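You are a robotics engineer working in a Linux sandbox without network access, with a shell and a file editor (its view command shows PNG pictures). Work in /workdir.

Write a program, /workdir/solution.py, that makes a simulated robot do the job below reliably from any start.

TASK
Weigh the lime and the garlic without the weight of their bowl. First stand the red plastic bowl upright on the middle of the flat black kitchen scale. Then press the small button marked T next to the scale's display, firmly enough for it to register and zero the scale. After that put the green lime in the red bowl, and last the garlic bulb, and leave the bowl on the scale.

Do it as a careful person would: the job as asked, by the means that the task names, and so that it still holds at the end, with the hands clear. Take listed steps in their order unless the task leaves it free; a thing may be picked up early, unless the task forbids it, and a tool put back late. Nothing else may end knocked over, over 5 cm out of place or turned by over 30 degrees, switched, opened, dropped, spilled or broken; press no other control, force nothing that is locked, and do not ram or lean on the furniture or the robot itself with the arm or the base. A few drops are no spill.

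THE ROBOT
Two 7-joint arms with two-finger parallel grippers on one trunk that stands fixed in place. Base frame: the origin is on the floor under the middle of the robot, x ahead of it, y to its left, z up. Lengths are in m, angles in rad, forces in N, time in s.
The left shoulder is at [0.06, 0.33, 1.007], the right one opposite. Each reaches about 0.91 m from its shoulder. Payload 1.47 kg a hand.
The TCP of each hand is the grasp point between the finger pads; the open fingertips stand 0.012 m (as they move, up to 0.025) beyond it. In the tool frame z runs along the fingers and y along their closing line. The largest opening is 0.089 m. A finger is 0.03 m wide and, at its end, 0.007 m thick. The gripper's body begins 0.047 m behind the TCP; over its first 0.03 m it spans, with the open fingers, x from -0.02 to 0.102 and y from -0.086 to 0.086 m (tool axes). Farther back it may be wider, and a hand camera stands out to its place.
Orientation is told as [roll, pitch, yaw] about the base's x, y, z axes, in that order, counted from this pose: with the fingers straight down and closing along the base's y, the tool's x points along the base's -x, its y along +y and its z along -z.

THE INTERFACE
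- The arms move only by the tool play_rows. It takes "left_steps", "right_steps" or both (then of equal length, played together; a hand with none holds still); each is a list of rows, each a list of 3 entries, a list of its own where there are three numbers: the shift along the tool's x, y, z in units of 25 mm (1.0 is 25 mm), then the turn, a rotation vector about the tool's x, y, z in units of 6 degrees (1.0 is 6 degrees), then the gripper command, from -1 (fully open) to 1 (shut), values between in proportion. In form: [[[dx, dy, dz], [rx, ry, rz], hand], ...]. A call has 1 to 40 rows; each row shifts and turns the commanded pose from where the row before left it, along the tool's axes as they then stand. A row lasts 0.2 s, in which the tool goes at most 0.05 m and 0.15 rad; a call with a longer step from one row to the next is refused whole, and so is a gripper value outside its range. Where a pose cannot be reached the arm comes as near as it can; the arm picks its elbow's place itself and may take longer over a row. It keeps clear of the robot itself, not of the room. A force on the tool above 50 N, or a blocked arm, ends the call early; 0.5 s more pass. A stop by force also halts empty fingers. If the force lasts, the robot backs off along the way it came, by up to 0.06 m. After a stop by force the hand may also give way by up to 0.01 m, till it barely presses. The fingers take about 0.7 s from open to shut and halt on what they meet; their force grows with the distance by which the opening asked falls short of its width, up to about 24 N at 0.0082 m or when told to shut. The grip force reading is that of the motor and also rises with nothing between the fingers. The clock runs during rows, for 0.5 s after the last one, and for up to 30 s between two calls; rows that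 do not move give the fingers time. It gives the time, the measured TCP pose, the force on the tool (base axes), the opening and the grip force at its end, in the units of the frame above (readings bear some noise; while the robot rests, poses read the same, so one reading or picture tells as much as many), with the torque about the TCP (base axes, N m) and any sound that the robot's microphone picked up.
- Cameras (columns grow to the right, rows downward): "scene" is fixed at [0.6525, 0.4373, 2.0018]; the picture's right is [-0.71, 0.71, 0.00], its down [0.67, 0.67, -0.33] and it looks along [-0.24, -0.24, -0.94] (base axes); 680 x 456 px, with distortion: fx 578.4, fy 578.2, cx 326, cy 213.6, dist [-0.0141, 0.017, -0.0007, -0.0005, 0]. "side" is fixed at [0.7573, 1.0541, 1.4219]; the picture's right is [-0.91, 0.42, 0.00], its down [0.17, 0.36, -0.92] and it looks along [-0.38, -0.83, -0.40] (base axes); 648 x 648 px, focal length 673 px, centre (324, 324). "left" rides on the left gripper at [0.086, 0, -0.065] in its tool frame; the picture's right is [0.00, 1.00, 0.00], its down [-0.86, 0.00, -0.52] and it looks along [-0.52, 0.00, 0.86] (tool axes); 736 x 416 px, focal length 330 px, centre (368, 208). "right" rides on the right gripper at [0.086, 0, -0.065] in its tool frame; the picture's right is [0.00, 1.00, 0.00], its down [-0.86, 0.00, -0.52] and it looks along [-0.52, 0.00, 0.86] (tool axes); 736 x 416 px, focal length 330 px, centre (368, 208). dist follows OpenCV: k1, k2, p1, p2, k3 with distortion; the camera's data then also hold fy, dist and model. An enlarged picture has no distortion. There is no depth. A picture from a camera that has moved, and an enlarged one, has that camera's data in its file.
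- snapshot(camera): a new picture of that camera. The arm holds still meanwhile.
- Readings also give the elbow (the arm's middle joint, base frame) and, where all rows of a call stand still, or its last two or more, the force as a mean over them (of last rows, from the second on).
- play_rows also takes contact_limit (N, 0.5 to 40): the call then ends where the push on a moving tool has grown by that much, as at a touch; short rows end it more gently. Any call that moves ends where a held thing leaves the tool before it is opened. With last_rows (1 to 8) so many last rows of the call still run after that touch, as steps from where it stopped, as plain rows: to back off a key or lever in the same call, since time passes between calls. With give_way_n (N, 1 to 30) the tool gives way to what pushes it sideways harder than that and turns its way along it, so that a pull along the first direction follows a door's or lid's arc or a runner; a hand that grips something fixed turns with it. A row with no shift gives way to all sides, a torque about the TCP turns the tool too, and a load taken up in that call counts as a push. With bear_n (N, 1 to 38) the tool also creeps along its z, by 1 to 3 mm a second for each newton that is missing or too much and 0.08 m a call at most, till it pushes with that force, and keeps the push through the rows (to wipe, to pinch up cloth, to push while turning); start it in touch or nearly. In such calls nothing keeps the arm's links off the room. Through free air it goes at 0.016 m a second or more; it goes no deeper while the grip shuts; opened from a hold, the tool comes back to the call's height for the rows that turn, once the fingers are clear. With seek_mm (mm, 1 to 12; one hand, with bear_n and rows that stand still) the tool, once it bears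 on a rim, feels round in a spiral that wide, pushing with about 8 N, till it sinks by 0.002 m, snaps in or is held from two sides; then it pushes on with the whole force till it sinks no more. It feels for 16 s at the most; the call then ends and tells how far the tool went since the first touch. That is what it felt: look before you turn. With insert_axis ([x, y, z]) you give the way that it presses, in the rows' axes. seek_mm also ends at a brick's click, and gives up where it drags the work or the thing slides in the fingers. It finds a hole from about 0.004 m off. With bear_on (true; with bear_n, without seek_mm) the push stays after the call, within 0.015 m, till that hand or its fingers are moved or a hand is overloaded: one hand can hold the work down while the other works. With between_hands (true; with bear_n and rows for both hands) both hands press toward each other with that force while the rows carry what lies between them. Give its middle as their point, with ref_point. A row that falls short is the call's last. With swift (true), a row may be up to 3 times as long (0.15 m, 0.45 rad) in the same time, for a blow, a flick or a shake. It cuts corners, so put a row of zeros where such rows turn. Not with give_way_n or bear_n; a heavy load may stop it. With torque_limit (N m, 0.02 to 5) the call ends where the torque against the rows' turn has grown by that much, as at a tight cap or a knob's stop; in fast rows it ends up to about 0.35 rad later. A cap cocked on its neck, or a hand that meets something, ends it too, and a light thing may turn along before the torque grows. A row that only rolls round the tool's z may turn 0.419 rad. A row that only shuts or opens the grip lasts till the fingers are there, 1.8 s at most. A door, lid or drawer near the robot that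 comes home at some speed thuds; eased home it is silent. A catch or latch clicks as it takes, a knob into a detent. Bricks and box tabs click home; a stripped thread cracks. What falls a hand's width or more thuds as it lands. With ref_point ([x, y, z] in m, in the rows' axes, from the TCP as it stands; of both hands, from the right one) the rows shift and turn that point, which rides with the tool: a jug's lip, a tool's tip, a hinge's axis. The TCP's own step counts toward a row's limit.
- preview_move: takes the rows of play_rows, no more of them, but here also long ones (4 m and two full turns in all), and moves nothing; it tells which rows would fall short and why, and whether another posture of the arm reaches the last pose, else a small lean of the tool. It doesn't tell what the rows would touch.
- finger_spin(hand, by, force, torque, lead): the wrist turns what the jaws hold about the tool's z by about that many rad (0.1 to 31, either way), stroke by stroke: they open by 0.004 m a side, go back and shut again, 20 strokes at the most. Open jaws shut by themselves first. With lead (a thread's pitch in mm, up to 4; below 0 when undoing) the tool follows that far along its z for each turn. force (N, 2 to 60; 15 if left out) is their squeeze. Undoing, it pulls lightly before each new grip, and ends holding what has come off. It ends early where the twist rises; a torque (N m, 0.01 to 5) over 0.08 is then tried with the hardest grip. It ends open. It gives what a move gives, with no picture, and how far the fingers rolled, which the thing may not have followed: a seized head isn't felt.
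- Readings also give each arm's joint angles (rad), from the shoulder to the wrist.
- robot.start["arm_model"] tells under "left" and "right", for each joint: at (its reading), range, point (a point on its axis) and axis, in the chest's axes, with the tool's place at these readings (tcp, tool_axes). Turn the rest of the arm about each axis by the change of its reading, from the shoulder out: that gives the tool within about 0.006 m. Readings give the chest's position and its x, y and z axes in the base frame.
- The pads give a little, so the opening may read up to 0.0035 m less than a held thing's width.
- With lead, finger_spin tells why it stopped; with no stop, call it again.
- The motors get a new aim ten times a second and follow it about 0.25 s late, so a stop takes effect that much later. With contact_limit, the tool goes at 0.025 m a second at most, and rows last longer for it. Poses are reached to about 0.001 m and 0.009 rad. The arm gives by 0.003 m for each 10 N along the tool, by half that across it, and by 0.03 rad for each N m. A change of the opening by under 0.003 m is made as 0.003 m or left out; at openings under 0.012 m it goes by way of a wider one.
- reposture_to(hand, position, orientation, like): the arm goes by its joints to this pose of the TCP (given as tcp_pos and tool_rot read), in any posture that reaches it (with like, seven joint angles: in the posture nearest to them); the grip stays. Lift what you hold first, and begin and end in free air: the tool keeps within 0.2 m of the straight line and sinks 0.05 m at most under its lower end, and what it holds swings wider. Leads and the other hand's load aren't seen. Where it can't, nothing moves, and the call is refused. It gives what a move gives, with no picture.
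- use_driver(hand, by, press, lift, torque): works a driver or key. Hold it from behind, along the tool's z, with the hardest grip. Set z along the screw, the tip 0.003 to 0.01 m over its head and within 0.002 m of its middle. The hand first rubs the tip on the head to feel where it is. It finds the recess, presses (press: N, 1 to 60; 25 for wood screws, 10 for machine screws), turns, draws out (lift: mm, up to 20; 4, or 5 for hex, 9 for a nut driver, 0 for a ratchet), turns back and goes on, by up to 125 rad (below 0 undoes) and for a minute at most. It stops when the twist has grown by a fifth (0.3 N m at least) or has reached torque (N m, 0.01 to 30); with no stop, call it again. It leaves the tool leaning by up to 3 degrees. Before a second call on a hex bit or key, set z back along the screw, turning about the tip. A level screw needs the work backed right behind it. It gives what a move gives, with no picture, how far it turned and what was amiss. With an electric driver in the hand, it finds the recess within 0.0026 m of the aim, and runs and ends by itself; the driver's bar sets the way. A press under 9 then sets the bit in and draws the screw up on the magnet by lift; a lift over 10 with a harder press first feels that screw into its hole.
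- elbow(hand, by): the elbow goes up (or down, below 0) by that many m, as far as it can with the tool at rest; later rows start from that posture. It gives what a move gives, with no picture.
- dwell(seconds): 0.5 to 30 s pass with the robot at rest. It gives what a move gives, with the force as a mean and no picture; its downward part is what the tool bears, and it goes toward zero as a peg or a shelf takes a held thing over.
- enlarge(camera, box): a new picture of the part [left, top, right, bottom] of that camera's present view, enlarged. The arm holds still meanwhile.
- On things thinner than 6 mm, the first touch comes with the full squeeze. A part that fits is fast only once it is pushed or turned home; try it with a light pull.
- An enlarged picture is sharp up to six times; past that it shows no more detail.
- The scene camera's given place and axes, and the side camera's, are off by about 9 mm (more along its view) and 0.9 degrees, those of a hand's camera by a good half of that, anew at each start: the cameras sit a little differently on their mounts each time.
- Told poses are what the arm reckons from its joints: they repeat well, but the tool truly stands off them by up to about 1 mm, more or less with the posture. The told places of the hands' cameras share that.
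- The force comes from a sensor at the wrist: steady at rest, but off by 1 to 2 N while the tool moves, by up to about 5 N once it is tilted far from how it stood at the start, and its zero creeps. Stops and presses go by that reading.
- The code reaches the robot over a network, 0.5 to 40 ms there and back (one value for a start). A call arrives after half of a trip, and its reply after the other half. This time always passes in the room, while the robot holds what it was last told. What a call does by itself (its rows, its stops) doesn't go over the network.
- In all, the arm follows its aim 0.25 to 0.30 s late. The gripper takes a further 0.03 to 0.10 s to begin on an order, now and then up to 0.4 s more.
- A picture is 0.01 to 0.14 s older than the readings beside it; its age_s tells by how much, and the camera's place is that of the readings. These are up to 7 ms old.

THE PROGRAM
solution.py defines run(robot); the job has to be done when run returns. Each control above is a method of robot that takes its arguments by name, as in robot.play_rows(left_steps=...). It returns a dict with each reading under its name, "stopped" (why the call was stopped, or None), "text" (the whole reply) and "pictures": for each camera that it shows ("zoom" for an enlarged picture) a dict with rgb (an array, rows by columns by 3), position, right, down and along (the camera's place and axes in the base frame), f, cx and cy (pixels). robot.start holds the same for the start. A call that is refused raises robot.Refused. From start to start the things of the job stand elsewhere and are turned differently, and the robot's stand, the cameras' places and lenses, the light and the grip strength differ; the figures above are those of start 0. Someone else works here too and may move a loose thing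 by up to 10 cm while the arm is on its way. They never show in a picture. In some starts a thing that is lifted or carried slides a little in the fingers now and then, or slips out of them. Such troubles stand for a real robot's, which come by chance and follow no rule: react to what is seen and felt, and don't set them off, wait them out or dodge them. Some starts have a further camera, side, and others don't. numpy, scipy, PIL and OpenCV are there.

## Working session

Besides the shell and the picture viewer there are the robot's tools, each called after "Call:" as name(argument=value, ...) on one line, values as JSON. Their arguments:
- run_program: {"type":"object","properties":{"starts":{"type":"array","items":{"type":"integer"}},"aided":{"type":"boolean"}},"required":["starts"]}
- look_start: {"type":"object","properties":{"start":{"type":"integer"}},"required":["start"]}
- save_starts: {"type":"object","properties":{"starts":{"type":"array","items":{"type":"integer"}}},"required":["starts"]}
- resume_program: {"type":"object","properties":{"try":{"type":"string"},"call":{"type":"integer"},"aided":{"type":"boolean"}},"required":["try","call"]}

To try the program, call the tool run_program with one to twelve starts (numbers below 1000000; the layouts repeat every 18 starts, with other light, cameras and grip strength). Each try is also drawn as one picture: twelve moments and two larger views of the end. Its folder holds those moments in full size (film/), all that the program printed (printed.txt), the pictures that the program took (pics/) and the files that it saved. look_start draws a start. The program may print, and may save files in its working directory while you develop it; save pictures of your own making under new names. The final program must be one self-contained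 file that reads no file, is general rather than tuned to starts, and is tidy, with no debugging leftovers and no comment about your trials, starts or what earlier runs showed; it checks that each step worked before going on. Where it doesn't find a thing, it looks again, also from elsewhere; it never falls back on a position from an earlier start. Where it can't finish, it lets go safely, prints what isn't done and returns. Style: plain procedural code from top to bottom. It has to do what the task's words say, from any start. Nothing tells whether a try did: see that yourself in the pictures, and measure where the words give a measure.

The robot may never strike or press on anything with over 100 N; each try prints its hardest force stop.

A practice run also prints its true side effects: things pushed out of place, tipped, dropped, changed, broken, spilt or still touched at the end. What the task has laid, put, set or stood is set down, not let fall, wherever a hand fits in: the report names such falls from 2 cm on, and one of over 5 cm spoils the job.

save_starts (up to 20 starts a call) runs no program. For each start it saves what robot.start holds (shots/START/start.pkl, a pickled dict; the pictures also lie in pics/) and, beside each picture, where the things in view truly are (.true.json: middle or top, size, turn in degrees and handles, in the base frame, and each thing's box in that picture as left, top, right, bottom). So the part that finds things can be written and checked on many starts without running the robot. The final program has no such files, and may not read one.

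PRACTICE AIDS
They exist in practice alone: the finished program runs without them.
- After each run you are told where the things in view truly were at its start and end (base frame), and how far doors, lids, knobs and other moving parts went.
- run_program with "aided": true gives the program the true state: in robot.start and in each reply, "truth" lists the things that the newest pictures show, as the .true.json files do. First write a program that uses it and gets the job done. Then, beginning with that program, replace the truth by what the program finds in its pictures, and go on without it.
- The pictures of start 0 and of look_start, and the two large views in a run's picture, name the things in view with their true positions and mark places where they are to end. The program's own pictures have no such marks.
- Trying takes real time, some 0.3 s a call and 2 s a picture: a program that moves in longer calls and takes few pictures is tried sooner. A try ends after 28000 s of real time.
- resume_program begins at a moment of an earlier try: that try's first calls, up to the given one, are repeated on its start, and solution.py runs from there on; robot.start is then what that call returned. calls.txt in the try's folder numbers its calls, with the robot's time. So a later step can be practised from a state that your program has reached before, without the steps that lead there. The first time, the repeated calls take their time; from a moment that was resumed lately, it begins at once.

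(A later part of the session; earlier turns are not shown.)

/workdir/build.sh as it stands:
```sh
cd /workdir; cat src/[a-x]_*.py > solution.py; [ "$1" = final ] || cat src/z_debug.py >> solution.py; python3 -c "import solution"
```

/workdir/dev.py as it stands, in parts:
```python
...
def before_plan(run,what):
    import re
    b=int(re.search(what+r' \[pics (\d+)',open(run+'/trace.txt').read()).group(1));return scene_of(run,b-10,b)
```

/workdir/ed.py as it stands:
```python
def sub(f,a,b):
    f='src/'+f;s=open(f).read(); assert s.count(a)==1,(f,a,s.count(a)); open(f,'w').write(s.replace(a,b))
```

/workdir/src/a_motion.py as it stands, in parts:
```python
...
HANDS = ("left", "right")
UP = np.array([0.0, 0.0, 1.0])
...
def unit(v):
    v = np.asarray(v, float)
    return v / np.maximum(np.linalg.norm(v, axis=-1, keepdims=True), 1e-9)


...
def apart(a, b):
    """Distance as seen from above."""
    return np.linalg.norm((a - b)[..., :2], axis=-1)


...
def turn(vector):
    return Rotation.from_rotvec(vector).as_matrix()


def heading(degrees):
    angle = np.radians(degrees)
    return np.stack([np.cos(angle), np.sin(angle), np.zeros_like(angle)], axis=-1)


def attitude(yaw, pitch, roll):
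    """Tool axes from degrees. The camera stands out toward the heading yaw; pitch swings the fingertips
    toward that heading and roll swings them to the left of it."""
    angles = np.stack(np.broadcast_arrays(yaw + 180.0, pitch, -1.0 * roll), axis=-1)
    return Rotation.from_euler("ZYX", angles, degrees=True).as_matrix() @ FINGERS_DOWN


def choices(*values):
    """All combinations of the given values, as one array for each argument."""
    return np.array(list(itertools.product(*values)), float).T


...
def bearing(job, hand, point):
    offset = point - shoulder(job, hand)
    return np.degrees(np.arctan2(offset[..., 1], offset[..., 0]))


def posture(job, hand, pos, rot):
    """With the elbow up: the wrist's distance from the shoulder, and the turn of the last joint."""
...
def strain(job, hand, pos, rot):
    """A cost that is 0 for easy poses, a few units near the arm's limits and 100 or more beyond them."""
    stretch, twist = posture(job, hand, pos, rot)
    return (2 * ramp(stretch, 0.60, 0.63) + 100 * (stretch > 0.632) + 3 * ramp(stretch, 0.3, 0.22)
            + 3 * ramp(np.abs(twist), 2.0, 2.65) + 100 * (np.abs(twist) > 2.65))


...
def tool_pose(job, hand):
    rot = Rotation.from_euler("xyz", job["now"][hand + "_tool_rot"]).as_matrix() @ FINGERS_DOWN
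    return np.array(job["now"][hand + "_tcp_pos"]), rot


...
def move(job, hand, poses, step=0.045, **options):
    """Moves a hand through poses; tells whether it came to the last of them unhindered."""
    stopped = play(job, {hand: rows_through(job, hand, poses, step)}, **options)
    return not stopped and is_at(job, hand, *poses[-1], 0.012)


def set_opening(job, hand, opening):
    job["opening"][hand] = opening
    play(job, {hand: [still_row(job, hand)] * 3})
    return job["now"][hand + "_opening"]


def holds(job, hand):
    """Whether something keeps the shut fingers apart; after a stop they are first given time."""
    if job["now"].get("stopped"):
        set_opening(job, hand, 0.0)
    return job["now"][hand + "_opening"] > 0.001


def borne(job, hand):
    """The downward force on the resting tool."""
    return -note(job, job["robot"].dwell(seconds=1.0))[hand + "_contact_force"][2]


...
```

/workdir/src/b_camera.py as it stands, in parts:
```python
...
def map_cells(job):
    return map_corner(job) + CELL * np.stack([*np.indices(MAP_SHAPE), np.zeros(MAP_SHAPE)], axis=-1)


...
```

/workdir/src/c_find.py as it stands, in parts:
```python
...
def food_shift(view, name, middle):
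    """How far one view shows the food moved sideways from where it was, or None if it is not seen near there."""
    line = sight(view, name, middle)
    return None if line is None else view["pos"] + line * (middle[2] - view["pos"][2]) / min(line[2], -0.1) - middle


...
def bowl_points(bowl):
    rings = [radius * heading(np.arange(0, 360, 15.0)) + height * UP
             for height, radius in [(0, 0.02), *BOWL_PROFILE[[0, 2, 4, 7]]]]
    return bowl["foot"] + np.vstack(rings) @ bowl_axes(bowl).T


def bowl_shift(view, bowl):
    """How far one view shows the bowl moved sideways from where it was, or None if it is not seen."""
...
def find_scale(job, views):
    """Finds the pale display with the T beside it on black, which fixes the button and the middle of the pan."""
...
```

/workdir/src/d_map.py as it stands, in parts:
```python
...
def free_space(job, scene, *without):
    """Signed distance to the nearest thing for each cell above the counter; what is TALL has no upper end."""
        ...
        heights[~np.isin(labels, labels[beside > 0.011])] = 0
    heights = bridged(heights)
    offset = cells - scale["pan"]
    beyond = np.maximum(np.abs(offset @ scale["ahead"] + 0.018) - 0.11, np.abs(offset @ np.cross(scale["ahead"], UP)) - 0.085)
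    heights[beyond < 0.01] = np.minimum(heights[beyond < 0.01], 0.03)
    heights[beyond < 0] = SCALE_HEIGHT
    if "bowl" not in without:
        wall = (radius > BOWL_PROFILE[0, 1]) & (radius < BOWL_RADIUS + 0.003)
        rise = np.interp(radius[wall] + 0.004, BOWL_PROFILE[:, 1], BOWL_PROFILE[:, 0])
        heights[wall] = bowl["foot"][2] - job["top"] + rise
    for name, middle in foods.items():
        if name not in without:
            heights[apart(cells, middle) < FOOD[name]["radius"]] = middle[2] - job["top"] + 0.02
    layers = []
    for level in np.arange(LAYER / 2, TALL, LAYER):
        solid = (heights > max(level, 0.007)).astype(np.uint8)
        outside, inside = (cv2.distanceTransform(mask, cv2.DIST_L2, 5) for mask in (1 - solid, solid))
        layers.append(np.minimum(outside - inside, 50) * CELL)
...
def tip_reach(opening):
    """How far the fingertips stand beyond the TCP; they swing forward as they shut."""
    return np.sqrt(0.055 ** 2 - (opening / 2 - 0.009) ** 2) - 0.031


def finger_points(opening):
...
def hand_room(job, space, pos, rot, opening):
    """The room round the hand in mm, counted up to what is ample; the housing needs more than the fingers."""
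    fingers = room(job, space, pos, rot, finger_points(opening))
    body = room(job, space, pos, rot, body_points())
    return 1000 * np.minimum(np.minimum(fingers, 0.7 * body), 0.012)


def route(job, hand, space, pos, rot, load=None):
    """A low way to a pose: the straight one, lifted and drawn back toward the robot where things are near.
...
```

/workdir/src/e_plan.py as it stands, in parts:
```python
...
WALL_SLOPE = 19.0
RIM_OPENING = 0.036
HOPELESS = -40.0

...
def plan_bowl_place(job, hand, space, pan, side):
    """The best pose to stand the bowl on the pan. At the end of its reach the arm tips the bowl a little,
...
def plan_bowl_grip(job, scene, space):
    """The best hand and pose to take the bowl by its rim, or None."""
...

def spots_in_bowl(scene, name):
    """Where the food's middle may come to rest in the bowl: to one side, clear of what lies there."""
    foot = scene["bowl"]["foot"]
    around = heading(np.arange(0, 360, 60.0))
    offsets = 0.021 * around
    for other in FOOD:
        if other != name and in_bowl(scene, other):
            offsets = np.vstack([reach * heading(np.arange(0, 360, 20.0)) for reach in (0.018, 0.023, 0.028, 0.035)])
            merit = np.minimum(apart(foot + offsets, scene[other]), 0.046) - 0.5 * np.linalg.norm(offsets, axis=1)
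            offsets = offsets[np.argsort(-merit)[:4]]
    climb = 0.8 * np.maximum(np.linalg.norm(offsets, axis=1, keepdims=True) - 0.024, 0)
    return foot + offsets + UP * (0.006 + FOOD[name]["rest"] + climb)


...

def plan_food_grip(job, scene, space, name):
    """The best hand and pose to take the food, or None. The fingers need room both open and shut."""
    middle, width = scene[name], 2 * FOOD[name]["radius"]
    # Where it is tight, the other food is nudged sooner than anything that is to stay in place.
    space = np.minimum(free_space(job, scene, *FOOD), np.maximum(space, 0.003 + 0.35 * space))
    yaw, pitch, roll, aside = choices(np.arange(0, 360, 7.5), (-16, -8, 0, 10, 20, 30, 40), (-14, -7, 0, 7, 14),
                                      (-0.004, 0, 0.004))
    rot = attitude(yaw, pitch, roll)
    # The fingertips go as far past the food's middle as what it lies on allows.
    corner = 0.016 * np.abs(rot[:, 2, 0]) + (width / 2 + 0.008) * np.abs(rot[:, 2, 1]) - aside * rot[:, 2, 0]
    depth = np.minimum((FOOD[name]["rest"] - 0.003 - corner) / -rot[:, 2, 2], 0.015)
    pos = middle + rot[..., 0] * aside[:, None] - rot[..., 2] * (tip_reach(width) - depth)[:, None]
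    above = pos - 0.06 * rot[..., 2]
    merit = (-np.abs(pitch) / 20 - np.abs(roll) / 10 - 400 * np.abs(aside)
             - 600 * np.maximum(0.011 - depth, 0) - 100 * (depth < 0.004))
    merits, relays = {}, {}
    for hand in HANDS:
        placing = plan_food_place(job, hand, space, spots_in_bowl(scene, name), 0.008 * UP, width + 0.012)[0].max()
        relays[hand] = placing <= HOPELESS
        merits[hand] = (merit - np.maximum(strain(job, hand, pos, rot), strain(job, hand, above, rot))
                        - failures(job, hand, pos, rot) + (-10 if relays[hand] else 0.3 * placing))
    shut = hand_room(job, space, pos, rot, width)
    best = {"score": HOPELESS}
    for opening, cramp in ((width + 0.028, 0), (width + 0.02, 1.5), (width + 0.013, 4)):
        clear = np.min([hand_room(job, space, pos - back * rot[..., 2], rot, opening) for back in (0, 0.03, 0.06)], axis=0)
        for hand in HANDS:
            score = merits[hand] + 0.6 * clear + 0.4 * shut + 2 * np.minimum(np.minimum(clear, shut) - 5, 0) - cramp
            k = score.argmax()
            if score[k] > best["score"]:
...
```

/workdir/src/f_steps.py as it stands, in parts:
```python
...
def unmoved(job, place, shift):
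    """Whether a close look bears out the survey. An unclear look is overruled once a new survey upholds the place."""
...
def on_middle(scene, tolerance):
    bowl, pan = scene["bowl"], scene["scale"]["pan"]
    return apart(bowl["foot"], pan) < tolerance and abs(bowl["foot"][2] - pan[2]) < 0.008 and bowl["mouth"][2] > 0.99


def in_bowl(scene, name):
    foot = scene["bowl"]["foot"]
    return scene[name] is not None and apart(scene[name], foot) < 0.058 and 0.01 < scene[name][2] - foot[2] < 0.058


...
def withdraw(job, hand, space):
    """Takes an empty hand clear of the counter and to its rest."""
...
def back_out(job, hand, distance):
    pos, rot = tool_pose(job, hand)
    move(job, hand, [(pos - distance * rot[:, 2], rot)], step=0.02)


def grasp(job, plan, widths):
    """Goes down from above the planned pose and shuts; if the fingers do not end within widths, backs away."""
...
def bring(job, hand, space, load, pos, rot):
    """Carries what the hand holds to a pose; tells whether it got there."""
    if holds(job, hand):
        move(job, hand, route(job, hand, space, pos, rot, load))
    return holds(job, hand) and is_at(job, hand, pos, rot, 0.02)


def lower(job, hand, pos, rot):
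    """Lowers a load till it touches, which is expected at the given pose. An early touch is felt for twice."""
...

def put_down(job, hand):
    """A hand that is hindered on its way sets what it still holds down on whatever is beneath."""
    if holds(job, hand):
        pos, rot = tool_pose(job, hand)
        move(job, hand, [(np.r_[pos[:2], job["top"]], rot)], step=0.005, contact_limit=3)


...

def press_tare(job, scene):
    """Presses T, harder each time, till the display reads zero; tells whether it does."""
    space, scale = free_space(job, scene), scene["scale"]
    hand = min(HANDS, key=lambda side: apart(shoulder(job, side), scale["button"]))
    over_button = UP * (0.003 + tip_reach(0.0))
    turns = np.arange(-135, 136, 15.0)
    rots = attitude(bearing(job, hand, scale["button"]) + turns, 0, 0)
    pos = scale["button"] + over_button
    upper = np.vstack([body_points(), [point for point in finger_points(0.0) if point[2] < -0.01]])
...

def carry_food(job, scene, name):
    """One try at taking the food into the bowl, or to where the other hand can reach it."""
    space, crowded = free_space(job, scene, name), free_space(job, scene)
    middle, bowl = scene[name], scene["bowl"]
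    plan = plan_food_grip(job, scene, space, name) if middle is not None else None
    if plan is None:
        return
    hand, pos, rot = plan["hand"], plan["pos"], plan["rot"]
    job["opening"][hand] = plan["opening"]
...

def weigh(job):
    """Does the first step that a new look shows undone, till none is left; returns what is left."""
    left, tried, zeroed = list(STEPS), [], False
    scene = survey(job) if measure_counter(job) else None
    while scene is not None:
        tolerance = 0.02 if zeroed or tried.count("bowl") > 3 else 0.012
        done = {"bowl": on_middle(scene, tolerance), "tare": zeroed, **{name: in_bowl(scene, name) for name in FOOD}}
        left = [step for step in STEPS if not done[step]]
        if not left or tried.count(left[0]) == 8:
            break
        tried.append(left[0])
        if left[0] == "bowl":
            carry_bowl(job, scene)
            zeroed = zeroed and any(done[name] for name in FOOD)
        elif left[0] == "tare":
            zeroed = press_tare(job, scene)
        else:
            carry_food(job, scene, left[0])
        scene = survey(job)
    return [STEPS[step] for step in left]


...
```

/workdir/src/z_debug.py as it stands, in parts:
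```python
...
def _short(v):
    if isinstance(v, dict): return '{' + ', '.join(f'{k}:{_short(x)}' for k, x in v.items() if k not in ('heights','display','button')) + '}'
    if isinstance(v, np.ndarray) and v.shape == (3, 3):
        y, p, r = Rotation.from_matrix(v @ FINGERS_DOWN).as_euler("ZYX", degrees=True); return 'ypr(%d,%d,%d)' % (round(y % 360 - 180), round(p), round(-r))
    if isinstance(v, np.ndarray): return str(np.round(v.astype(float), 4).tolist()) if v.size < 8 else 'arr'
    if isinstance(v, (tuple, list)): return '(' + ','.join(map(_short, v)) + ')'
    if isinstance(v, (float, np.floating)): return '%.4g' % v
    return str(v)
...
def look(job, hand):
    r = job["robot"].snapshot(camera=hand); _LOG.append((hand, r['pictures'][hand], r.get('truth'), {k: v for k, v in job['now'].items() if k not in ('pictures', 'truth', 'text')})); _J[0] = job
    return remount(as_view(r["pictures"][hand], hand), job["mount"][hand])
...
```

```bash
cd /workdir; grep -n "17[0-9]\.[0-9] s\|18[0-2]\.[0-9] s" runs/010_start205/calls.txt; cat src/a_motion.py > solution.py; cat >> solution.py <<'E'

def run(robot):
    job = {"robot": robot, "now": dict(robot.start), "opening": dict.fromkeys(HANDS, 0.0)}
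    h='right'
    def tr(tag):
        T={t['name']:np.array(t.get('centre',[0,0,0])) for t in robot.snapshot(camera=h)['truth']}
        b=T['plastic bowl'];f=b-[0,0,0.03]
        print(tag,'bowl',b.round(4),'lime',(T['lime']-f).round(3),'garlic',(T['garlic bulb']-f).round(3),job['now'][h+'_contact_force'],job['now'].get('stopped') and 'STOP');return T
    T=tr('start');p,R=tool_pose(job,h);off=p-T['garlic bulb'];foot=T['plastic bowl']-[0,0,.03];print(off)
    for r,z in((.044,.075),(.044,.056),(.042,.048),(.03,.048),(.018,.048),(.022,.044),(.022,.026)):
        move(job,h,[(foot+[r,0,z]+off,R)],step=0.004,contact_limit=3);tr((r,z))
    set_opening(job,h,.053);tr('open')
E
```

```text
126:126 170.5 s play_rows
127:127 171.8 s play_rows
128:128 173.3 s dwell
129:129 177.4 s play_rows
130:130 177.4 s snapshot
131:131 180.7 s play_rows
132:132 181.8 s play_rows
133:133 182.8 s play_rows
```

Call:
resume_program(try="010_start205", call=130, aided=true)

```text
start 205: the program ran to its end; ended at 188 s after 17 calls; force stops 0; side effects: none; picture: runs/011_start205/film.png
truly, at the start (base frame, m): plastic bowl middle [0.55, 0.43, 0.93], turned 90.0 degrees; kitchen scale pan top [0.598, -0.18, 0.918], turned -90.0 degrees; kitchen scale tare button middle [0.494, -0.235, 0.919], slid to -0.0 (shut 0.0, open 0.002); lime middle [0.578, 0.153, 0.921], turned 85.0 degrees; garlic bulb middle [0.638, -0.018, 0.918], turned -1.0 degrees; tongs middle [0.49, 0.066, 0.915], turned 90.0 degrees; kitchen scale middle [0.58, -0.18, 0.909], turned -90.0 degrees; mixer beater middle [0.69, 0.13, 1.17], turned to -0.0 degrees (shut 0.0, open 360.0); cream jug middle [0.53, 0.28, 0.945], turned 90.0 degrees
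truly, at the end (base frame, m): plastic bowl middle [0.594, -0.181, 0.948], turned 33.0 degrees; kitchen scale pan top [0.598, -0.18, 0.918], turned -90.0 degrees; kitchen scale tare button middle [0.494, -0.235, 0.919], slid to -0.0 (shut 0.0, open 0.002); lime middle [0.571, -0.186, 0.946], turned -87.0 degrees; garlic bulb middle [0.617, -0.179, 0.943], turned -108.0 degrees; kitchen scale middle [0.58, -0.18, 0.909], turned -90.0 degrees; torch switch middle [0.855, -0.19, 0.995], turned to -10.0 degrees (shut -10.0, open 10.0); rechargeable torch middle [0.88, -0.19, 0.987], turned -90.0 degrees; torch charging dock middle [0.88, -0.19, 0.922], turned -90.0 degrees; tongs middle [0.49, 0.066, 0.915], turned 90.0 degrees; cream jug middle [0.53, 0.28, 0.945], turned 90.0 degrees; plastic beaker middle [0.64, -0.49, 0.958], turned 90.0 degrees; mixing bowl middle [0.72, 0.13, 0.978], turned 90.0 degrees; clay filter tap middle [0.665, -0.49, 1.088], turned to 0.0 degrees (shut 0.0, open 60.0); rice measuring cup middle [0.53, 0.58, 0.933], turned 90.0 degrees; filter stand middle [0.8, -0.49, 0.962], turned -90.0 degrees
truly, parts that move: kitchen scale tare button slides from 0 (shut) to 2 (open) mm: -0 at the start, -0 to 2 on the way, -0 at the end; mixer beater turns from 0 (shut) to 360 (open) degrees: -0 at the start, -0 to -0 on the way, -0 at the end; clay filter tap turns from 0 (shut) to 60 (open) degrees: 0 at the start, 0 to 0 on the way, 0 at the end; rice cooker heat dial turns from 210 (shut) to 0 (open) degrees: 210 at the start, 210 to 210 on the way, 210 at the end; mixer head turns from 0 (shut) to 55 (open) degrees: 55 at the start, 55 to 55 on the way, 55 at the end; torch switch turns from -10 (shut) to 10 (open) degrees: -10 at the start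, -10 to -10 on the way, -10 at the end; toaster browning dial turns from 0 (shut) to 250 (open) degrees: 100 at the start, 100 to 100 on the way, 100 at the end; toaster cancel button slides from 0 (shut) to 2 (open) mm: -0 at the start, -0 to -0 on the way, -0 at the end
start bowl [ 0.596 -0.18   0.948] lime [-0.001  0.     0.028] garlic [ 0.031 -0.002  0.102] [0.1, -0.2, -0.7] None
[0.0022 0.0012 0.012 ]
(0.044, 0.075) bowl [ 0.596 -0.18   0.948] lime [-0.001  0.     0.028] garlic [0.045 0.    0.075] [0.3, 0.0, -0.5] None
(0.044, 0.056) bowl [ 0.596 -0.18   0.948] lime [-0.001  0.     0.028] garlic [0.044 0.001 0.056] [0.3, 0.0, -0.6] None
(0.042, 0.048) bowl [ 0.596 -0.18   0.948] lime [-0.001  0.     0.028] garlic [0.043 0.    0.048] [0.3, 0.1, -0.5] None
(0.03, 0.048) bowl [ 0.596 -0.181  0.948] lime [-0.014 -0.003  0.028] garlic [0.03  0.001 0.048] [0.7, -0.1, -0.2] None
(0.018, 0.048) bowl [ 0.594 -0.181  0.948] lime [-0.023 -0.005  0.028] garlic [0.021 0.001 0.048] [0.3, 0.1, -0.6] None
(0.022, 0.044) bowl [ 0.594 -0.181  0.948] lime [-0.023 -0.005  0.028] garlic [0.025 0.002 0.043] [0.3, 0.2, -0.7] None
(0.022, 0.026) bowl [ 0.594 -0.181  0.948] lime [-0.023 -0.005  0.028] garlic [0.024 0.001 0.026] [0.1, -0.1, -0.5] None
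open bowl [ 0.594 -0.181  0.948] lime [-0.023 -0.005  0.028] garlic [0.023 0.002 0.025] [0.2, -0.1, -0.2] None
```

```bash
cd /workdir && cp -r src src_bak_010 && python3 - <<'E'
from ed import sub
s=open('src/e_plan.py').read()
i=s.index('def spots_in_bowl');j=s.index('def plan_food_grip')
s=s[:i]+'''def ways_into_bowl(scene, name):
    """Ways for the food's middle: from beside the bowl low over its rim, and down to one side of its floor.
    Food that already lies there is eased toward the other side by a level push."""
    foot, rest = scene["bowl"]["foot"], FOOD[name]["rest"]
    sides, entry = heading(np.arange(0, 360, 60.0)), 0.021
    for other in FOOD:
        if other != name and in_bowl(scene, other):
            sides = heading(np.arange(0, 360, 20.0))
            gaps = apart(foot + 0.021 * sides, scene[other])
            sides, entry = sides[gaps > gaps.max() - 0.002], np.clip(0.05 - apart(foot, scene[other]), 0.021, 0.043)
    beside, over = 0.115 * unit((scene[name] - foot) * [1, 1, 0]), (BOWL_HEIGHT + rest + 0.015) * UP
    return foot + np.array([[beside + over, entry * side + over, entry * side + 0.058 * UP, entry * side + 0.048 * UP,
                             0.02 * side + 0.048 * UP, 0.021 * side + (rest + 0.007) * UP] for side in sides])


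def ways_onto_counter(job, space, name):
    """The way down to an open place between the shoulders, where one hand can leave food for the other."""
    cells = map_cells(job)
    merit = np.minimum(space[..., 0], 0.05) - 0.1 * apart(cells, np.array([job["edge"] + 0.12, 0, 0]))
    return cells.reshape(-1, 3)[merit.argmax()] + np.linspace([0.06 * UP], [0 * UP], 6, axis=1) + FOOD[name]["rest"] * UP


def plan_food_place(job, hand, space, ways, held, opening):
    """Scores, TCP paths and tool axes for taking food along the ways; held is its middle in the tool's axes."""
    way, yaw, tilt = choices(range(len(ways)), np.arange(-150, 151, 15), (0, 12, 24, 32, 40))
    ways = ways[way.astype(int)]
    outward = bearing(job, hand, ways[:, -1])
    rot = turn(np.cross(heading(outward), UP) * np.radians(tilt)[:, None]) @ attitude(outward + yaw, 0, 0)
    paths = ways - (rot @ held)[:, None]
    clear = hand_room(job, space, paths, rot[:, None], opening)
    dip = -((finger_points(opening) - held) @ np.swapaxes(rot, 1, 2))[..., 2].min(axis=1)
    score = (clear[:, :2].min(axis=1) + clear[:, 2:].min(axis=1) - strain(job, hand, paths, rot[:, None]).max(axis=1)
             - tilt / 12 - np.abs(yaw) / 200 - 1000 * np.maximum(dip - 0.017, 0))
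    return score, paths, rot


'''+s[j:]
open('src/e_plan.py','w').write(s)
sub('e_plan.py','spots_in_bowl(scene, name), 0.008','ways_into_bowl(scene, name), 0.008')
sub('e_plan.py','- 600 * np.maximum(0.011 - depth, 0)','- 1200 * np.maximum(0.011 - depth, 0)')
sub('d_map.py','''        rise = np.interp(radius[wall] + 0.004, BOWL_PROFILE[:, 1], BOWL_PROFILE[:, 0])
        heights[wall] = bowl["foot"][2] - job["top"] + rise''','''        rise = np.interp(radius[wall] + 0.004, BOWL_PROFILE[:, 1], BOWL_PROFILE[:, 0]) + 0.003
        heights[wall] = bowl["foot"][2] - job["top"] + rise''')

s=open('src/f_steps.py').read()
i=s.index('def put_down');j=s.index('def press_tare')
s=s[:i]+'''def put_back(job, plan, space, load):
    """Sets down a load that did not get to its goal: where it was taken, or else on whatever is beneath."""
    hand = plan["hand"]
    if bring(job, hand, space, load, plan["pos"] + 0.04 * UP, plan["rot"]):
        lower(job, hand, plan["pos"], plan["rot"])
    elif holds(job, hand):
        pos, rot = tool_pose(job, hand)
        move(job, hand, [(np.r_[pos[:2], job["top"]], rot)], step=0.005, contact_limit=3)
    else:
        print("The load slipped out of the", hand, "hand.")


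def stand_on_pan(job, scene, plan, space):
    """Carries the pinched bowl to the pan and lowers it there; tells whether it got there."""
    hand, scale = plan["hand"], scene["scale"]
    load = (bowl_points(scene["bowl"]) - plan["pos"]) @ plan["rot"]
    move(job, hand, [(plan["pos"] + 0.02 * UP, plan["rot"])], step=0.01)
    for _ in range(2):
        _, goal, rot = plan_bowl_place(job, hand, space, scale["pan"], plan["side"])
        if not bring(job, hand, space, load, goal + 0.03 * UP - 0.012 * heading(bearing(job, hand, goal)), rot):
            put_back(job, plan, space, load)
            return False
        seen = find_scale(job, [look(job, other) for other in HANDS if other != hand])
        if seen is None or apart(seen["pan"], scale["pan"]) < 0.012:
            break
        scale = seen
    lower(job, hand, goal, rot)
    return True


def carry_bowl(job, scene):
    """One try at getting the bowl to the middle of the pan. A bowl that stands on the pan already is slid."""
    space, crowded = free_space(job, scene, "bowl"), free_space(job, scene)
    bowl, pan = scene["bowl"], scene["scale"]["pan"]
    plan = plan_bowl_grip(job, scene, space) if bowl["mouth"][2] > 0.6 else None
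    if plan is None:
        return
    hand, pos, rot = plan["hand"], plan["pos"], plan["rot"]
    job["opening"][hand] = plan["opening"]
    move(job, hand, route(job, hand, crowded, plan["above"], rot))
    if unmoved(job, bowl["foot"], bowl_shift(look(job, hand), bowl)) and grasp(job, plan, (0.001, 0.014)):
        if on_middle(scene, 0.03):
            move(job, hand, [(pos + (pan - bowl["foot"]) * [1, 1, 0], rot)], step=0.004, contact_limit=8)
        elif stand_on_pan(job, scene, plan, space):
            crowded = free_space(job, {**scene, "bowl": {"foot": pan, "mouth": UP}})
        set_opening(job, hand, 0.016)
        set_opening(job, hand, 0.03)
        back_out(job, hand, 0.06)
    withdraw(job, hand, crowded)


'''+s[j:]
i=s.index('def carry_food');j=s.index('def weigh')
s=s[:i]+'''def deliver_food(job, scene, name, plan, space):
    """Lifts the gripped food and sets it down in the bowl, or where the other hand can reach it."""
    hand, pos, rot, bowl = plan["hand"], plan["pos"], plan["rot"], scene["bowl"]
    held = (scene[name] - pos) @ rot
    load = held + FOOD[name]["radius"] * unit(choices(*[(-1, 0, 1)] * 3).T)
    ways = ways_onto_counter(job, space, name) if plan["relay"] else ways_into_bowl(scene, name)
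    score, paths, rots = plan_food_place(job, hand, space, ways, held, job["now"][hand + "_opening"] + 0.012)
    k = np.argmax(score - 0.7 * np.abs(posture(job, hand, paths[:, 0], rots)[1] - posture(job, hand, pos, rot)[1]))
    beside, over, inside, *push, goal = [(point, rots[k]) for point in paths[k]]
    move(job, hand, [(plan["above"], rot)], step=0.015)
    if borne(job, hand) - plan["empty"] > FOOD[name]["weight"] + 0.75:
        # Something else has been caught along with the food.
        job["failed"].append((hand, pos, rot))
        move(job, hand, [(pos, rot)], step=0.005, contact_limit=5)
    elif (bring(job, hand, space, load, *beside)
          and (plan["relay"] or unmoved(job, bowl["foot"], bowl_shift(look(job, hand), bowl)))
          and move(job, hand, [over, inside], step=0.03)):
        move(job, hand, push, step=0.004, contact_limit=3)
        lower(job, hand, *goal)
    else:
        put_back(job, plan, space, load)


def carry_food(job, scene, name):
    """One try at getting the lime or the garlic into the bowl."""
    space, crowded = free_space(job, scene, name), free_space(job, scene)
    middle = scene[name]
    plan = plan_food_grip(job, scene, space, name) if middle is not None else None
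    if plan is None:
        return
    hand = plan["hand"]
    job["opening"][hand] = plan["opening"]
    move(job, hand, route(job, hand, crowded, plan["above"], plan["rot"]))
    plan["empty"] = borne(job, hand)
    if unmoved(job, middle, food_shift(look(job, hand), name, middle)) and grasp(job, plan, (0.028, 0.058)):
        width = job["now"][hand + "_opening"]
        deliver_food(job, scene, name, plan, space)
        set_opening(job, hand, max(width, job["now"][hand + "_opening"]) + 0.012)
        here, axes = tool_pose(job, hand)
        move(job, hand, [(here + 0.04 * UP - 0.045 * axes[:, 2], axes)], step=0.015)
    withdraw(job, hand, crowded)


'''+s[j:]
open('src/f_steps.py','w').write(s)
sub('f_steps.py','tolerance = 0.02 if zeroed','tolerance = 0.015 if zeroed')
E
sh build.sh; cat > t12.py <<'E'
from dev import *
exec(open('src/z_debug.py').read().split('def _wrap')[0])
from multiprocessing import Pool
def one(run):
    out=run[-8:]
    for n in FOOD:
        job,V,scene,T=before_plan(run,'plan_food_grip '+n)
        sp=free_space(job,scene,n);t=time.process_time();p=plan_food_grip(job,scene,sp,n);t=time.process_time()-t
        h,pos,rot=p['hand'],p['pos'],p['rot'];held=(scene[n]-pos)@rot
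        sc,paths,rots=plan_food_place(job,h,sp,ways_into_bowl(scene,n),held,.057)
        k=np.argmax(sc-.7*np.abs(posture(job,h,paths[:,0],rots)[1]-posture(job,h,pos,rot)[1]))
        out+=' | %s %.1f %s d%.0f %s -> %.1f %s rm%s st%.3f'%(h[0],p['score'],_short(rot)[3:],1000*(tip_reach(.045)-held[2]),'RELAY'*int(p['relay']),sc[k],_short(rots[k])[3:],hand_room(job,sp,paths[k],rots[k],.057).round().astype(int),posture(job,h,paths[k],rots[k])[0].max())
    assert ways_onto_counter(job,sp,n).shape==(1,6,3)
    return out
cv2.setNumThreads(1)
for r in sys.argv[1:]: print(one(r))
E
python3 t12.py runs/010_*
```

```text
start198 | r 2.2 (172,-8,-7) d13  -> 12.3 (136,0,0) rm[12 12 12 12 12  2] st0.617 | l 13.7 (0,10,0) d11  -> 10.3 (-41,32,0) rm[12 12 12 12 12  3] st0.627
start199 | r 11.1 (172,-16,0) d15  -> 10.9 (25,12,-3) rm[12 12 12 11 12  2] st0.587 | r 8.7 (90,0,-7) d10  -> 12.1 (98,0,-12) rm[12 12 12 12 10  2] st0.606
start200 | r 10.3 (172,-16,-7) d11  -> 15.4 (-6,12,3) rm[12 12 12 12 12  4] st0.591 | r 15.4 (-7,10,0) d11  -> 12.9 (-6,12,3) rm[12 12 12 12 12  2] st0.590
start201 | r 16.2 (82,0,0) d15  -> 11.7 (-10,12,3) rm[12 12 12 12 12  2] st0.538 | r 12.6 (172,0,0) d14  -> 11.6 (36,10,-6) rm[12 12  8  6 12  2] st0.544
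start202 | r 15.2 (-7,20,0) d14  -> 13.9 (-10,0,0) rm[12 12 12 12 12  2] st0.553 | r 13.7 (105,0,0) d14  -> 11.5 (6,24,0) rm[12 12 12 12 12  2] st0.473
start203 | r 10.9 (172,-16,-7) d11  -> 14.3 (121,0,0) rm[12 12 12 12 12  4] st0.624 | r 9.5 (98,0,-7) d10  -> 6.8 (61,8,-9) rm[12 12 -4 -4 -4 -4] st0.594
start204 | l 7.2 (120,0,0) d15  -> 1.2 (-43,32,0) rm[12 12 12  8  8 -4] st0.620 | r 11.0 (105,0,-7) d10  -> 12.4 (-82,0,0) rm[12 12  6  3  6  3] st0.630
start205 | r 13.0 (172,-8,-7) d12  -> 13.5 (123,0,0) rm[12 12 12 12 12  2] st0.580 | r 13.2 (105,10,0) d11  -> 8.5 (103,0,0) rm[12 12  2 -3  6  2] st0.603
start206 | r 14.4 (-7,30,0) d12  -> 14.4 (-6,12,3) rm[12 12 12 12 12  3] st0.588 | r 12.3 (142,-8,0) d12  -> 8.2 (10,12,0) rm[12 12  9  5 10 -3] st0.573
start207 | r 7.3 (172,-16,0) d15  -> 14.3 (117,0,0) rm[12 12 12 12 12  3] st0.599 | r 13.4 (-23,0,0) d14  -> 7.2 (-67,0,0) rm[12 12 12 12 12 -4] st0.591
start208 | r 10.9 (180,-16,-7) d11  -> 15.0 (96,0,-12) rm[12 12 12 12 12  4] st0.579 | r 3.0 (-52,20,0) d9  -> 11.6 (-102,-3,12) rm[12 12 12 12 12  2] st0.611
start209 | r 12.4 (172,-16,-7) d11  -> 15.7 (116,0,0) rm[12 12 12 12 12  4] st0.604 | r 11.2 (-7,20,0) d10  -> 13.6 (83,0,0) rm[12 12  4  4  2  2] st0.592
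```

```bash
cd /workdir && python3 - <<'E'
from ed import sub
sub('e_plan.py','def plan_food_place(job, hand, space, ways, held, opening):','def plan_food_place(job, hand, space, ways, held, width):')
sub('e_plan.py','''    clear = hand_room(job, space, paths, rot[:, None], opening)
    dip = -((finger_points(opening) - held) @ np.swapaxes(rot, 1, 2))[..., 2].min(axis=1)
    score = (clear[:, :2].min(axis=1) + clear[:, 2:].min(axis=1) - strain(job, hand, paths, rot[:, None]).max(axis=1)
             - tilt / 12 - np.abs(yaw) / 200 - 1000 * np.maximum(dip - 0.017, 0))''','''    clear = hand_room(job, space, paths[:, :-1], rot[:, None], width)
    opened = hand_room(job, space, paths[:, -1], rot, width + RELEASE)
    dip = -((finger_points(width) - held) @ np.swapaxes(rot, 1, 2))[..., 2].min(axis=1)
    score = (clear[:, :2].min(axis=1) + 0.4 * (clear.min(axis=1) + opened) - 1000 * np.maximum(dip - 0.018, 0)
             - 1.5 * strain(job, hand, paths, rot[:, None]).max(axis=1) - tilt / 12 - np.abs(yaw) / 90)''')
sub('e_plan.py','0.008 * UP, width + 0.012)','0.008 * UP, width)')
sub('e_plan.py','0.3 * placing','0.4 * (placing - 10)')
sub('e_plan.py','(-10 if relays[hand]','(-14 if relays[hand]')
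sub('e_plan.py','RIM_OPENING = 0.036\n','RIM_OPENING, RELEASE = 0.036, 0.012\n')
sub('e_plan.py','np.clip(0.05 - apart(foot, scene[other]), 0.021, 0.043)','np.clip(0.049 - apart(foot, scene[other]), 0.021, 0.043)')
sub('f_steps.py','held, job["now"][hand + "_opening"] + 0.012)','held, job["now"][hand + "_opening"])')
sub('f_steps.py','job["now"][hand + "_opening"]) + 0.012)','job["now"][hand + "_opening"]) + RELEASE)')
E
sed -i 's/held,.057/held,.045/; s/rots\[k\],.057/rots[k],.045/' t12.py; sh build.sh; python3 t12.py runs/010_* runs/008_start1[24567] runs/007_start13
```

```text
start198 | r 0.7 (172,-8,-7) d13  -> 16.6 (14,12,0) rm[12 12 12 12 12  2] st0.557 | r 12.7 (0,10,0) d11  -> 14.1 (-32,0,0) rm[12 12  8  8  8 -2] st0.614
start199 | r 9.9 (172,-16,0) d15  -> 13.9 (25,12,-3) rm[12 12 12 12 12  2] st0.587 | r 7.7 (90,0,-7) d10  -> 14.8 (113,-3,-12) rm[12 12 12 12 12  2] st0.606
start200 | r 9.0 (172,-16,-7) d11  -> 16.3 (86,3,-12) rm[12 12 12 12 12  6] st0.590 | r 13.9 (-7,10,0) d11  -> 15.6 (-6,12,3) rm[12 12 12 12 10  2] st0.589
start201 | r 15.0 (82,0,0) d15  -> 15.7 (6,0,0) rm[12 12 12 12 12  2] st0.592 | r 10.9 (172,0,0) d14  -> 13.1 (67,0,0) rm[12 12 12  8  8 -4] st0.581
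start202 | r 14.0 (-7,20,0) d14  -> 17.4 (-10,0,0) rm[12 12 12 12 12  2] st0.553 | r 12.8 (105,0,0) d14  -> 15.5 (21,0,0) rm[12 12 12 12 12 -4] st0.582
start203 | r 9.2 (172,-16,-7) d11  -> 16.5 (76,6,-10) rm[12 12 12 12 12  3] st0.569 | r 7.3 (98,0,-7) d10  -> 10.7 (15,12,0) rm[12 12  2 -3  3 -2] st0.595
start204 | l 5.3 (120,0,0) d15  -> 5.2 (-43,32,0) rm[12 12 12  7  8 -4] st0.620 | r 8.2 (105,0,-7) d10  -> 9.9 (-67,0,0) rm[12 12 10  6  2  2] st0.629
start205 | r 11.8 (172,-8,-7) d12  -> 16.4 (123,0,0) rm[12 12 12 12 12  3] st0.580 | r 10.5 (105,10,0) d11  -> 10.7 (103,0,0) rm[12 12  4 -2 -2  2] st0.603
start206 | r 13.1 (-7,30,0) d12  -> 17.0 (-6,12,3) rm[12 12 12 12 12  3] st0.588 | r 10.3 (142,-8,0) d12  -> 11.6 (10,12,0) rm[12 12 12  7  4 -3] st0.573
start207 | r 6.1 (172,-16,0) d15  -> 16.8 (117,0,0) rm[12 12 12 12 12  2] st0.599 | r 13.1 (-23,0,0) d14  -> 14.2 (-67,0,0) rm[12 12 12 12 12 -6] st0.591
start208 | r 9.7 (180,-16,-7) d11  -> 16.6 (96,0,-12) rm[12 12 12 12 12  5] st0.579 | r 1.6 (-52,20,0) d9  -> 14.2 (-102,-3,12) rm[12 12 12 12 12  2] st0.611
start209 | r 11.2 (172,-16,-7) d11  -> 17.1 (116,0,0) rm[12 12 12 12 12  4] st0.604 | r 10.7 (-7,20,0) d10  -> 15.2 (-37,0,0) rm[12 12 12 12 12 -4] st0.596
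_start12 | r 13.4 (68,10,-7) d12  -> 16.9 (-6,12,3) rm[12 12 12 12 12  3] st0.601 | r 8.8 (-15,20,0) d10  -> 13.6 (9,12,0) rm[12 12 11 11  4  3] st0.587
_start14 | r 7.1 (0,10,0) d15  -> 17.8 (1,0,0) rm[12 12 12 12 12  2] st0.569 | r 11.8 (112,0,0) d14  -> 12.6 (118,0,0) rm[12 12 12 12  6 -3] st0.589
_start15 | r 11.3 (172,-16,-7) d11  -> 18.0 (56,0,0) rm[12 12 12 12 12  4] st0.602 | r 10.1 (90,10,0) d11  -> 15.4 (113,-3,-12) rm[12 12 12 12 12  2] st0.583
_start16 | r -1.4 (172,-8,-7) d13  -> 16.9 (61,0,0) rm[12 12 12 12 12  2] st0.605 | r 9.3 (112,0,-7) d10  -> 14.6 (117,-3,-12) rm[12 12 12 12 10  2] st0.593
_start17 | r 6.4 (172,-8,-7) d13  -> 16.8 (122,0,0) rm[12 12 12 12 12  5] st0.574 | r 13.7 (112,0,0) d14  -> 13.2 (118,0,0) rm[12 12 12 12 12 -2] st0.584
_start13 | r 7.2 (172,-8,-7) d13  -> 17.4 (56,0,0) rm[12 12 12 12 12  5] st0.596 | r 12.9 (-30,0,0) d14  -> 12.5 (25,0,0) rm[12 12  9  4  4 -4] st0.590
```

```bash
cd /workdir && cat fake.py | head -70; nproc
```

```text
import kin,dev
from kin import *
class Fake:
    class Refused(Exception): pass
    def __init__(s,n):
        s.start=pickle.load(open(f'shots/{n}/start.pkl','rb'));s.M=s.start['arm_model']
        s.q={h:np.array(s.start[h+'_joint angles']) for h in HANDS};s.w={h:0.089 for h in HANDS};s.log=[];s.tag='';s.dev=[];s.held={}
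        import json
        s.T={}
        for f in glob.glob(f'shots/{n}/pics/*.true.json'):
            j=json.load(open(f));j=j if isinstance(j,list) else j.get('things',j)
            for t in j: s.T[t['name']]=t
    def reply(s):
        r={'stopped':None}
        for h in HANDS:
            p,R,P,A=fk(s.M[h],s.q[h]);r[h+'_tcp_pos']=p;r[h+'_tool_rot']=Rotation.from_matrix(R@FINGERS_DOWN).as_euler('xyz');r[h+'_joint angles']=s.q[h].copy();r[h+'_opening']=s.w[h]
        return r
    def rec(s,h,q): p,R,P,A=fk(s.M[h],q);s.log.append((s.tag,h,q.copy(),P,p,R))
    def play_rows(s,**k):
        for h in HANDS:
            p,R,_,_=fk(s.M[h],s.q[h])
            for d,r,g in k.get(h+'_steps',[]):
                p=p+R@np.array(d)*.025;R=R@turn(np.radians(np.array(r)*6));s.q[h]=step(s.M[h],s.q[h],p,R);s.rec(h,s.q[h]);w=(1-g)/2*.089
                if w<0.001 and s.w[h]>0.001 and p[2]<0.99 and s.tag in('bowl','lime','garlic'): s.held[h]=0.005 if s.tag=='bowl' else 0.044
                if w>0.001: s.held[h]=0
                s.w[h]=max(w,s.held.get(h,0))
        return s.reply()
    def reposture_to(s,hand,position,orientation,like):
        R=Rotation.from_euler('xyz',orientation).as_matrix()@FINGERS_DOWN;q=np.array(like)
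        for i in range(10): q=step(s.M[hand],q,np.array(position),R,home=np.array(like),k=0.8)
        p0=fk(s.M[hand],s.q[hand])[0];t=s.tag;s.tag=t+'R'
        for a in np.linspace(0,1,12): s.rec(hand,s.q[hand]*(1-a)+q*a);s.dev.append(np.linalg.norm(s.log[-1][4]-(p0*(1-a)+a*np.array(position))))
        s.tag=t;s.q[hand]=q;return s.reply()
def sim(n):
    r=Fake(n);T=r.T
    job={"robot": r, "now": dict(r.start), "opening": dict.fromkeys(HANDS, 0.0), "mount": dict.fromkeys(HANDS, np.zeros(6)), "calibrated": True, "scale": None, "failed": [], "doubted": []}
    job['now'].update(r.reply())
    pan=np.array(T['kitchen scale pan']['top']);ah=np.array([1.,0,0]);scale={'pan':pan,'ahead':ah,'display':pan-.104*ah,'button':pan-.104*ah-[0,.055,0]}
    dev.look=lambda *a:None;dev.find_counter=lambda p:(0.9,pan[0]-.168);dev.bowl_shift=dev.food_shift=lambda *a:np.zeros(3);dev.find_scale=lambda *a:scale;dev.shows_zero=lambda *a:True
    r.tag='init';dev.measure_counter(job);r.tag='sweep';dev.sweep(job,SWEEP);r.tag='wide';dev.sweep(job,WIDER_SWEEP)
    scene={'scale':scale,'bowl':{'foot':np.array(T['plastic bowl']['centre'])-[0,0,.03],'mouth':UP},'lime':np.array(T['lime']['centre']),'garlic':np.array(T['garlic bulb']['centre']),'heights':np.minimum(true_heights(job,T,['plastic bowl','lime','garlic bulb']),TALL)}
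    r.tag='bowl';dev.carry_bowl(job,scene);scene['bowl']={'foot':pan,'mouth':UP}
    r.tag='tare';dev.press_tare(job,scene)
    for nm in FOOD: r.tag=nm;dev.carry_food(job,scene,nm);scene[nm]=pan+[-.01,.02,.028]
    return r,job,pan
if __name__=='__main__':
  for n in map(int,sys.argv[1:]):
    try: r,job,pan=sim(n)
    except KeyError as e: print(n,'missing',e);continue
    out={}
    for tag,h,q,P,p,R in r.log:
        if h=='right': out[tag]=min(out.get(tag,9),P[3,1])
    Q=np.abs([l[2] for l in r.log]).max(0)
    print(n,' '.join(f'{k}:{v:.2f}' for k,v in out.items()),'q',Q[[0,2,4,6]].round(1),'dev %.2f'%max(r.dev))
2
```

```bash
cd /workdir && python3 - <<'E'
s=open('fake.py').read()
s=s.replace("dev.look=lambda *a:None;","dev.borne=lambda *a:0;dev.look=lambda *a:None;").replace("scene[nm]=pan+[-.01,.02,.028]","scene[nm]=pan+[0,0,.028]+np.random.uniform(0,.03)*heading(np.random.uniform(0,360))")
s=s.replace("for k,v in out.items())","for k,v in out.items() if k[:4] in('lime','garl'))")
open('fake.py','w').write(s)
E
timeout 560 python3 fake.py 0 1 2 3 4 5 6 7 8 9 10 11 12 13 14 15 16 17
```

```text
0 lime:-0.44 limeR:-0.41 garlic:-0.36 garlicR:-0.36 q [1.6 1.3 0.8 2.4] dev 0.03
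1 lime:-0.38 limeR:-0.37 garlic:-0.40 garlicR:-0.37 q [1.3 1.  1.  2.3] dev 0.02
2 lime:-0.40 limeR:-0.37 garlic:-0.36 garlicR:-0.37 q [1.3 1.4 1.3 2.4] dev 0.02
3 lime:-0.41 limeR:-0.37 garlic:-0.36 garlicR:-0.36 q [1.2 0.8 0.8 2.4] dev 0.02
4 lime:-0.36 limeR:-0.36 garlic:-0.43 garlicR:-0.39 q [1.2 0.7 0.6 2.4] dev 0.03
5 lime:-0.44 limeR:-0.39 garlic:-0.41 garlicR:-0.37 q [1.3 1.  0.8 2.4] dev 0.02
6 garlic:-0.42 garlicR:-0.38 q [1.5 2.1 1.1 2.6] dev 0.12
7 lime:-0.46 limeR:-0.41 garlic:-0.44 garlicR:-0.44 q [1.5 1.2 0.6 2.4] dev 0.03
8 lime:-0.37 limeR:-0.37 garlic:-0.40 garlicR:-0.37 q [1.1 0.9 1.  2.4] dev 0.02
9 lime:-0.45 limeR:-0.36 garlic:-0.43 garlicR:-0.41 q [1.8 2.1 0.8 2.5] dev 0.11
10 lime:-0.42 limeR:-0.37 garlic:-0.39 garlicR:-0.37 q [1.5 1.6 1.  2.7] dev 0.04
11 lime:-0.44 limeR:-0.39 garlic:-0.44 garlicR:-0.36 q [1.9 2.1 0.8 2.6] dev 0.10
12 lime:-0.39 limeR:-0.37 garlic:-0.36 garlicR:-0.37 q [1.1 0.9 1.  2.4] dev 0.02
13 lime:-0.45 limeR:-0.36 garlic:-0.36 garlicR:-0.36 q [1.8 2.1 0.8 2.6] dev 0.11
14 lime:-0.36 limeR:-0.36 garlic:-0.42 garlicR:-0.38 q [1.4 0.8 0.6 2.4] dev 0.03
15 lime:-0.44 limeR:-0.39 garlic:-0.40 garlicR:-0.36 q [1.3 1.2 0.8 2.6] dev 0.02
16 lime:-0.44 limeR:-0.36 garlic:-0.42 garlicR:-0.38 q [2.  2.2 0.8 2.4] dev 0.09
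17 lime:-0.46 limeR:-0.42 garlic:-0.42 garlicR:-0.39 q [1.2 1.  0.6 2.4] dev 0.03
```

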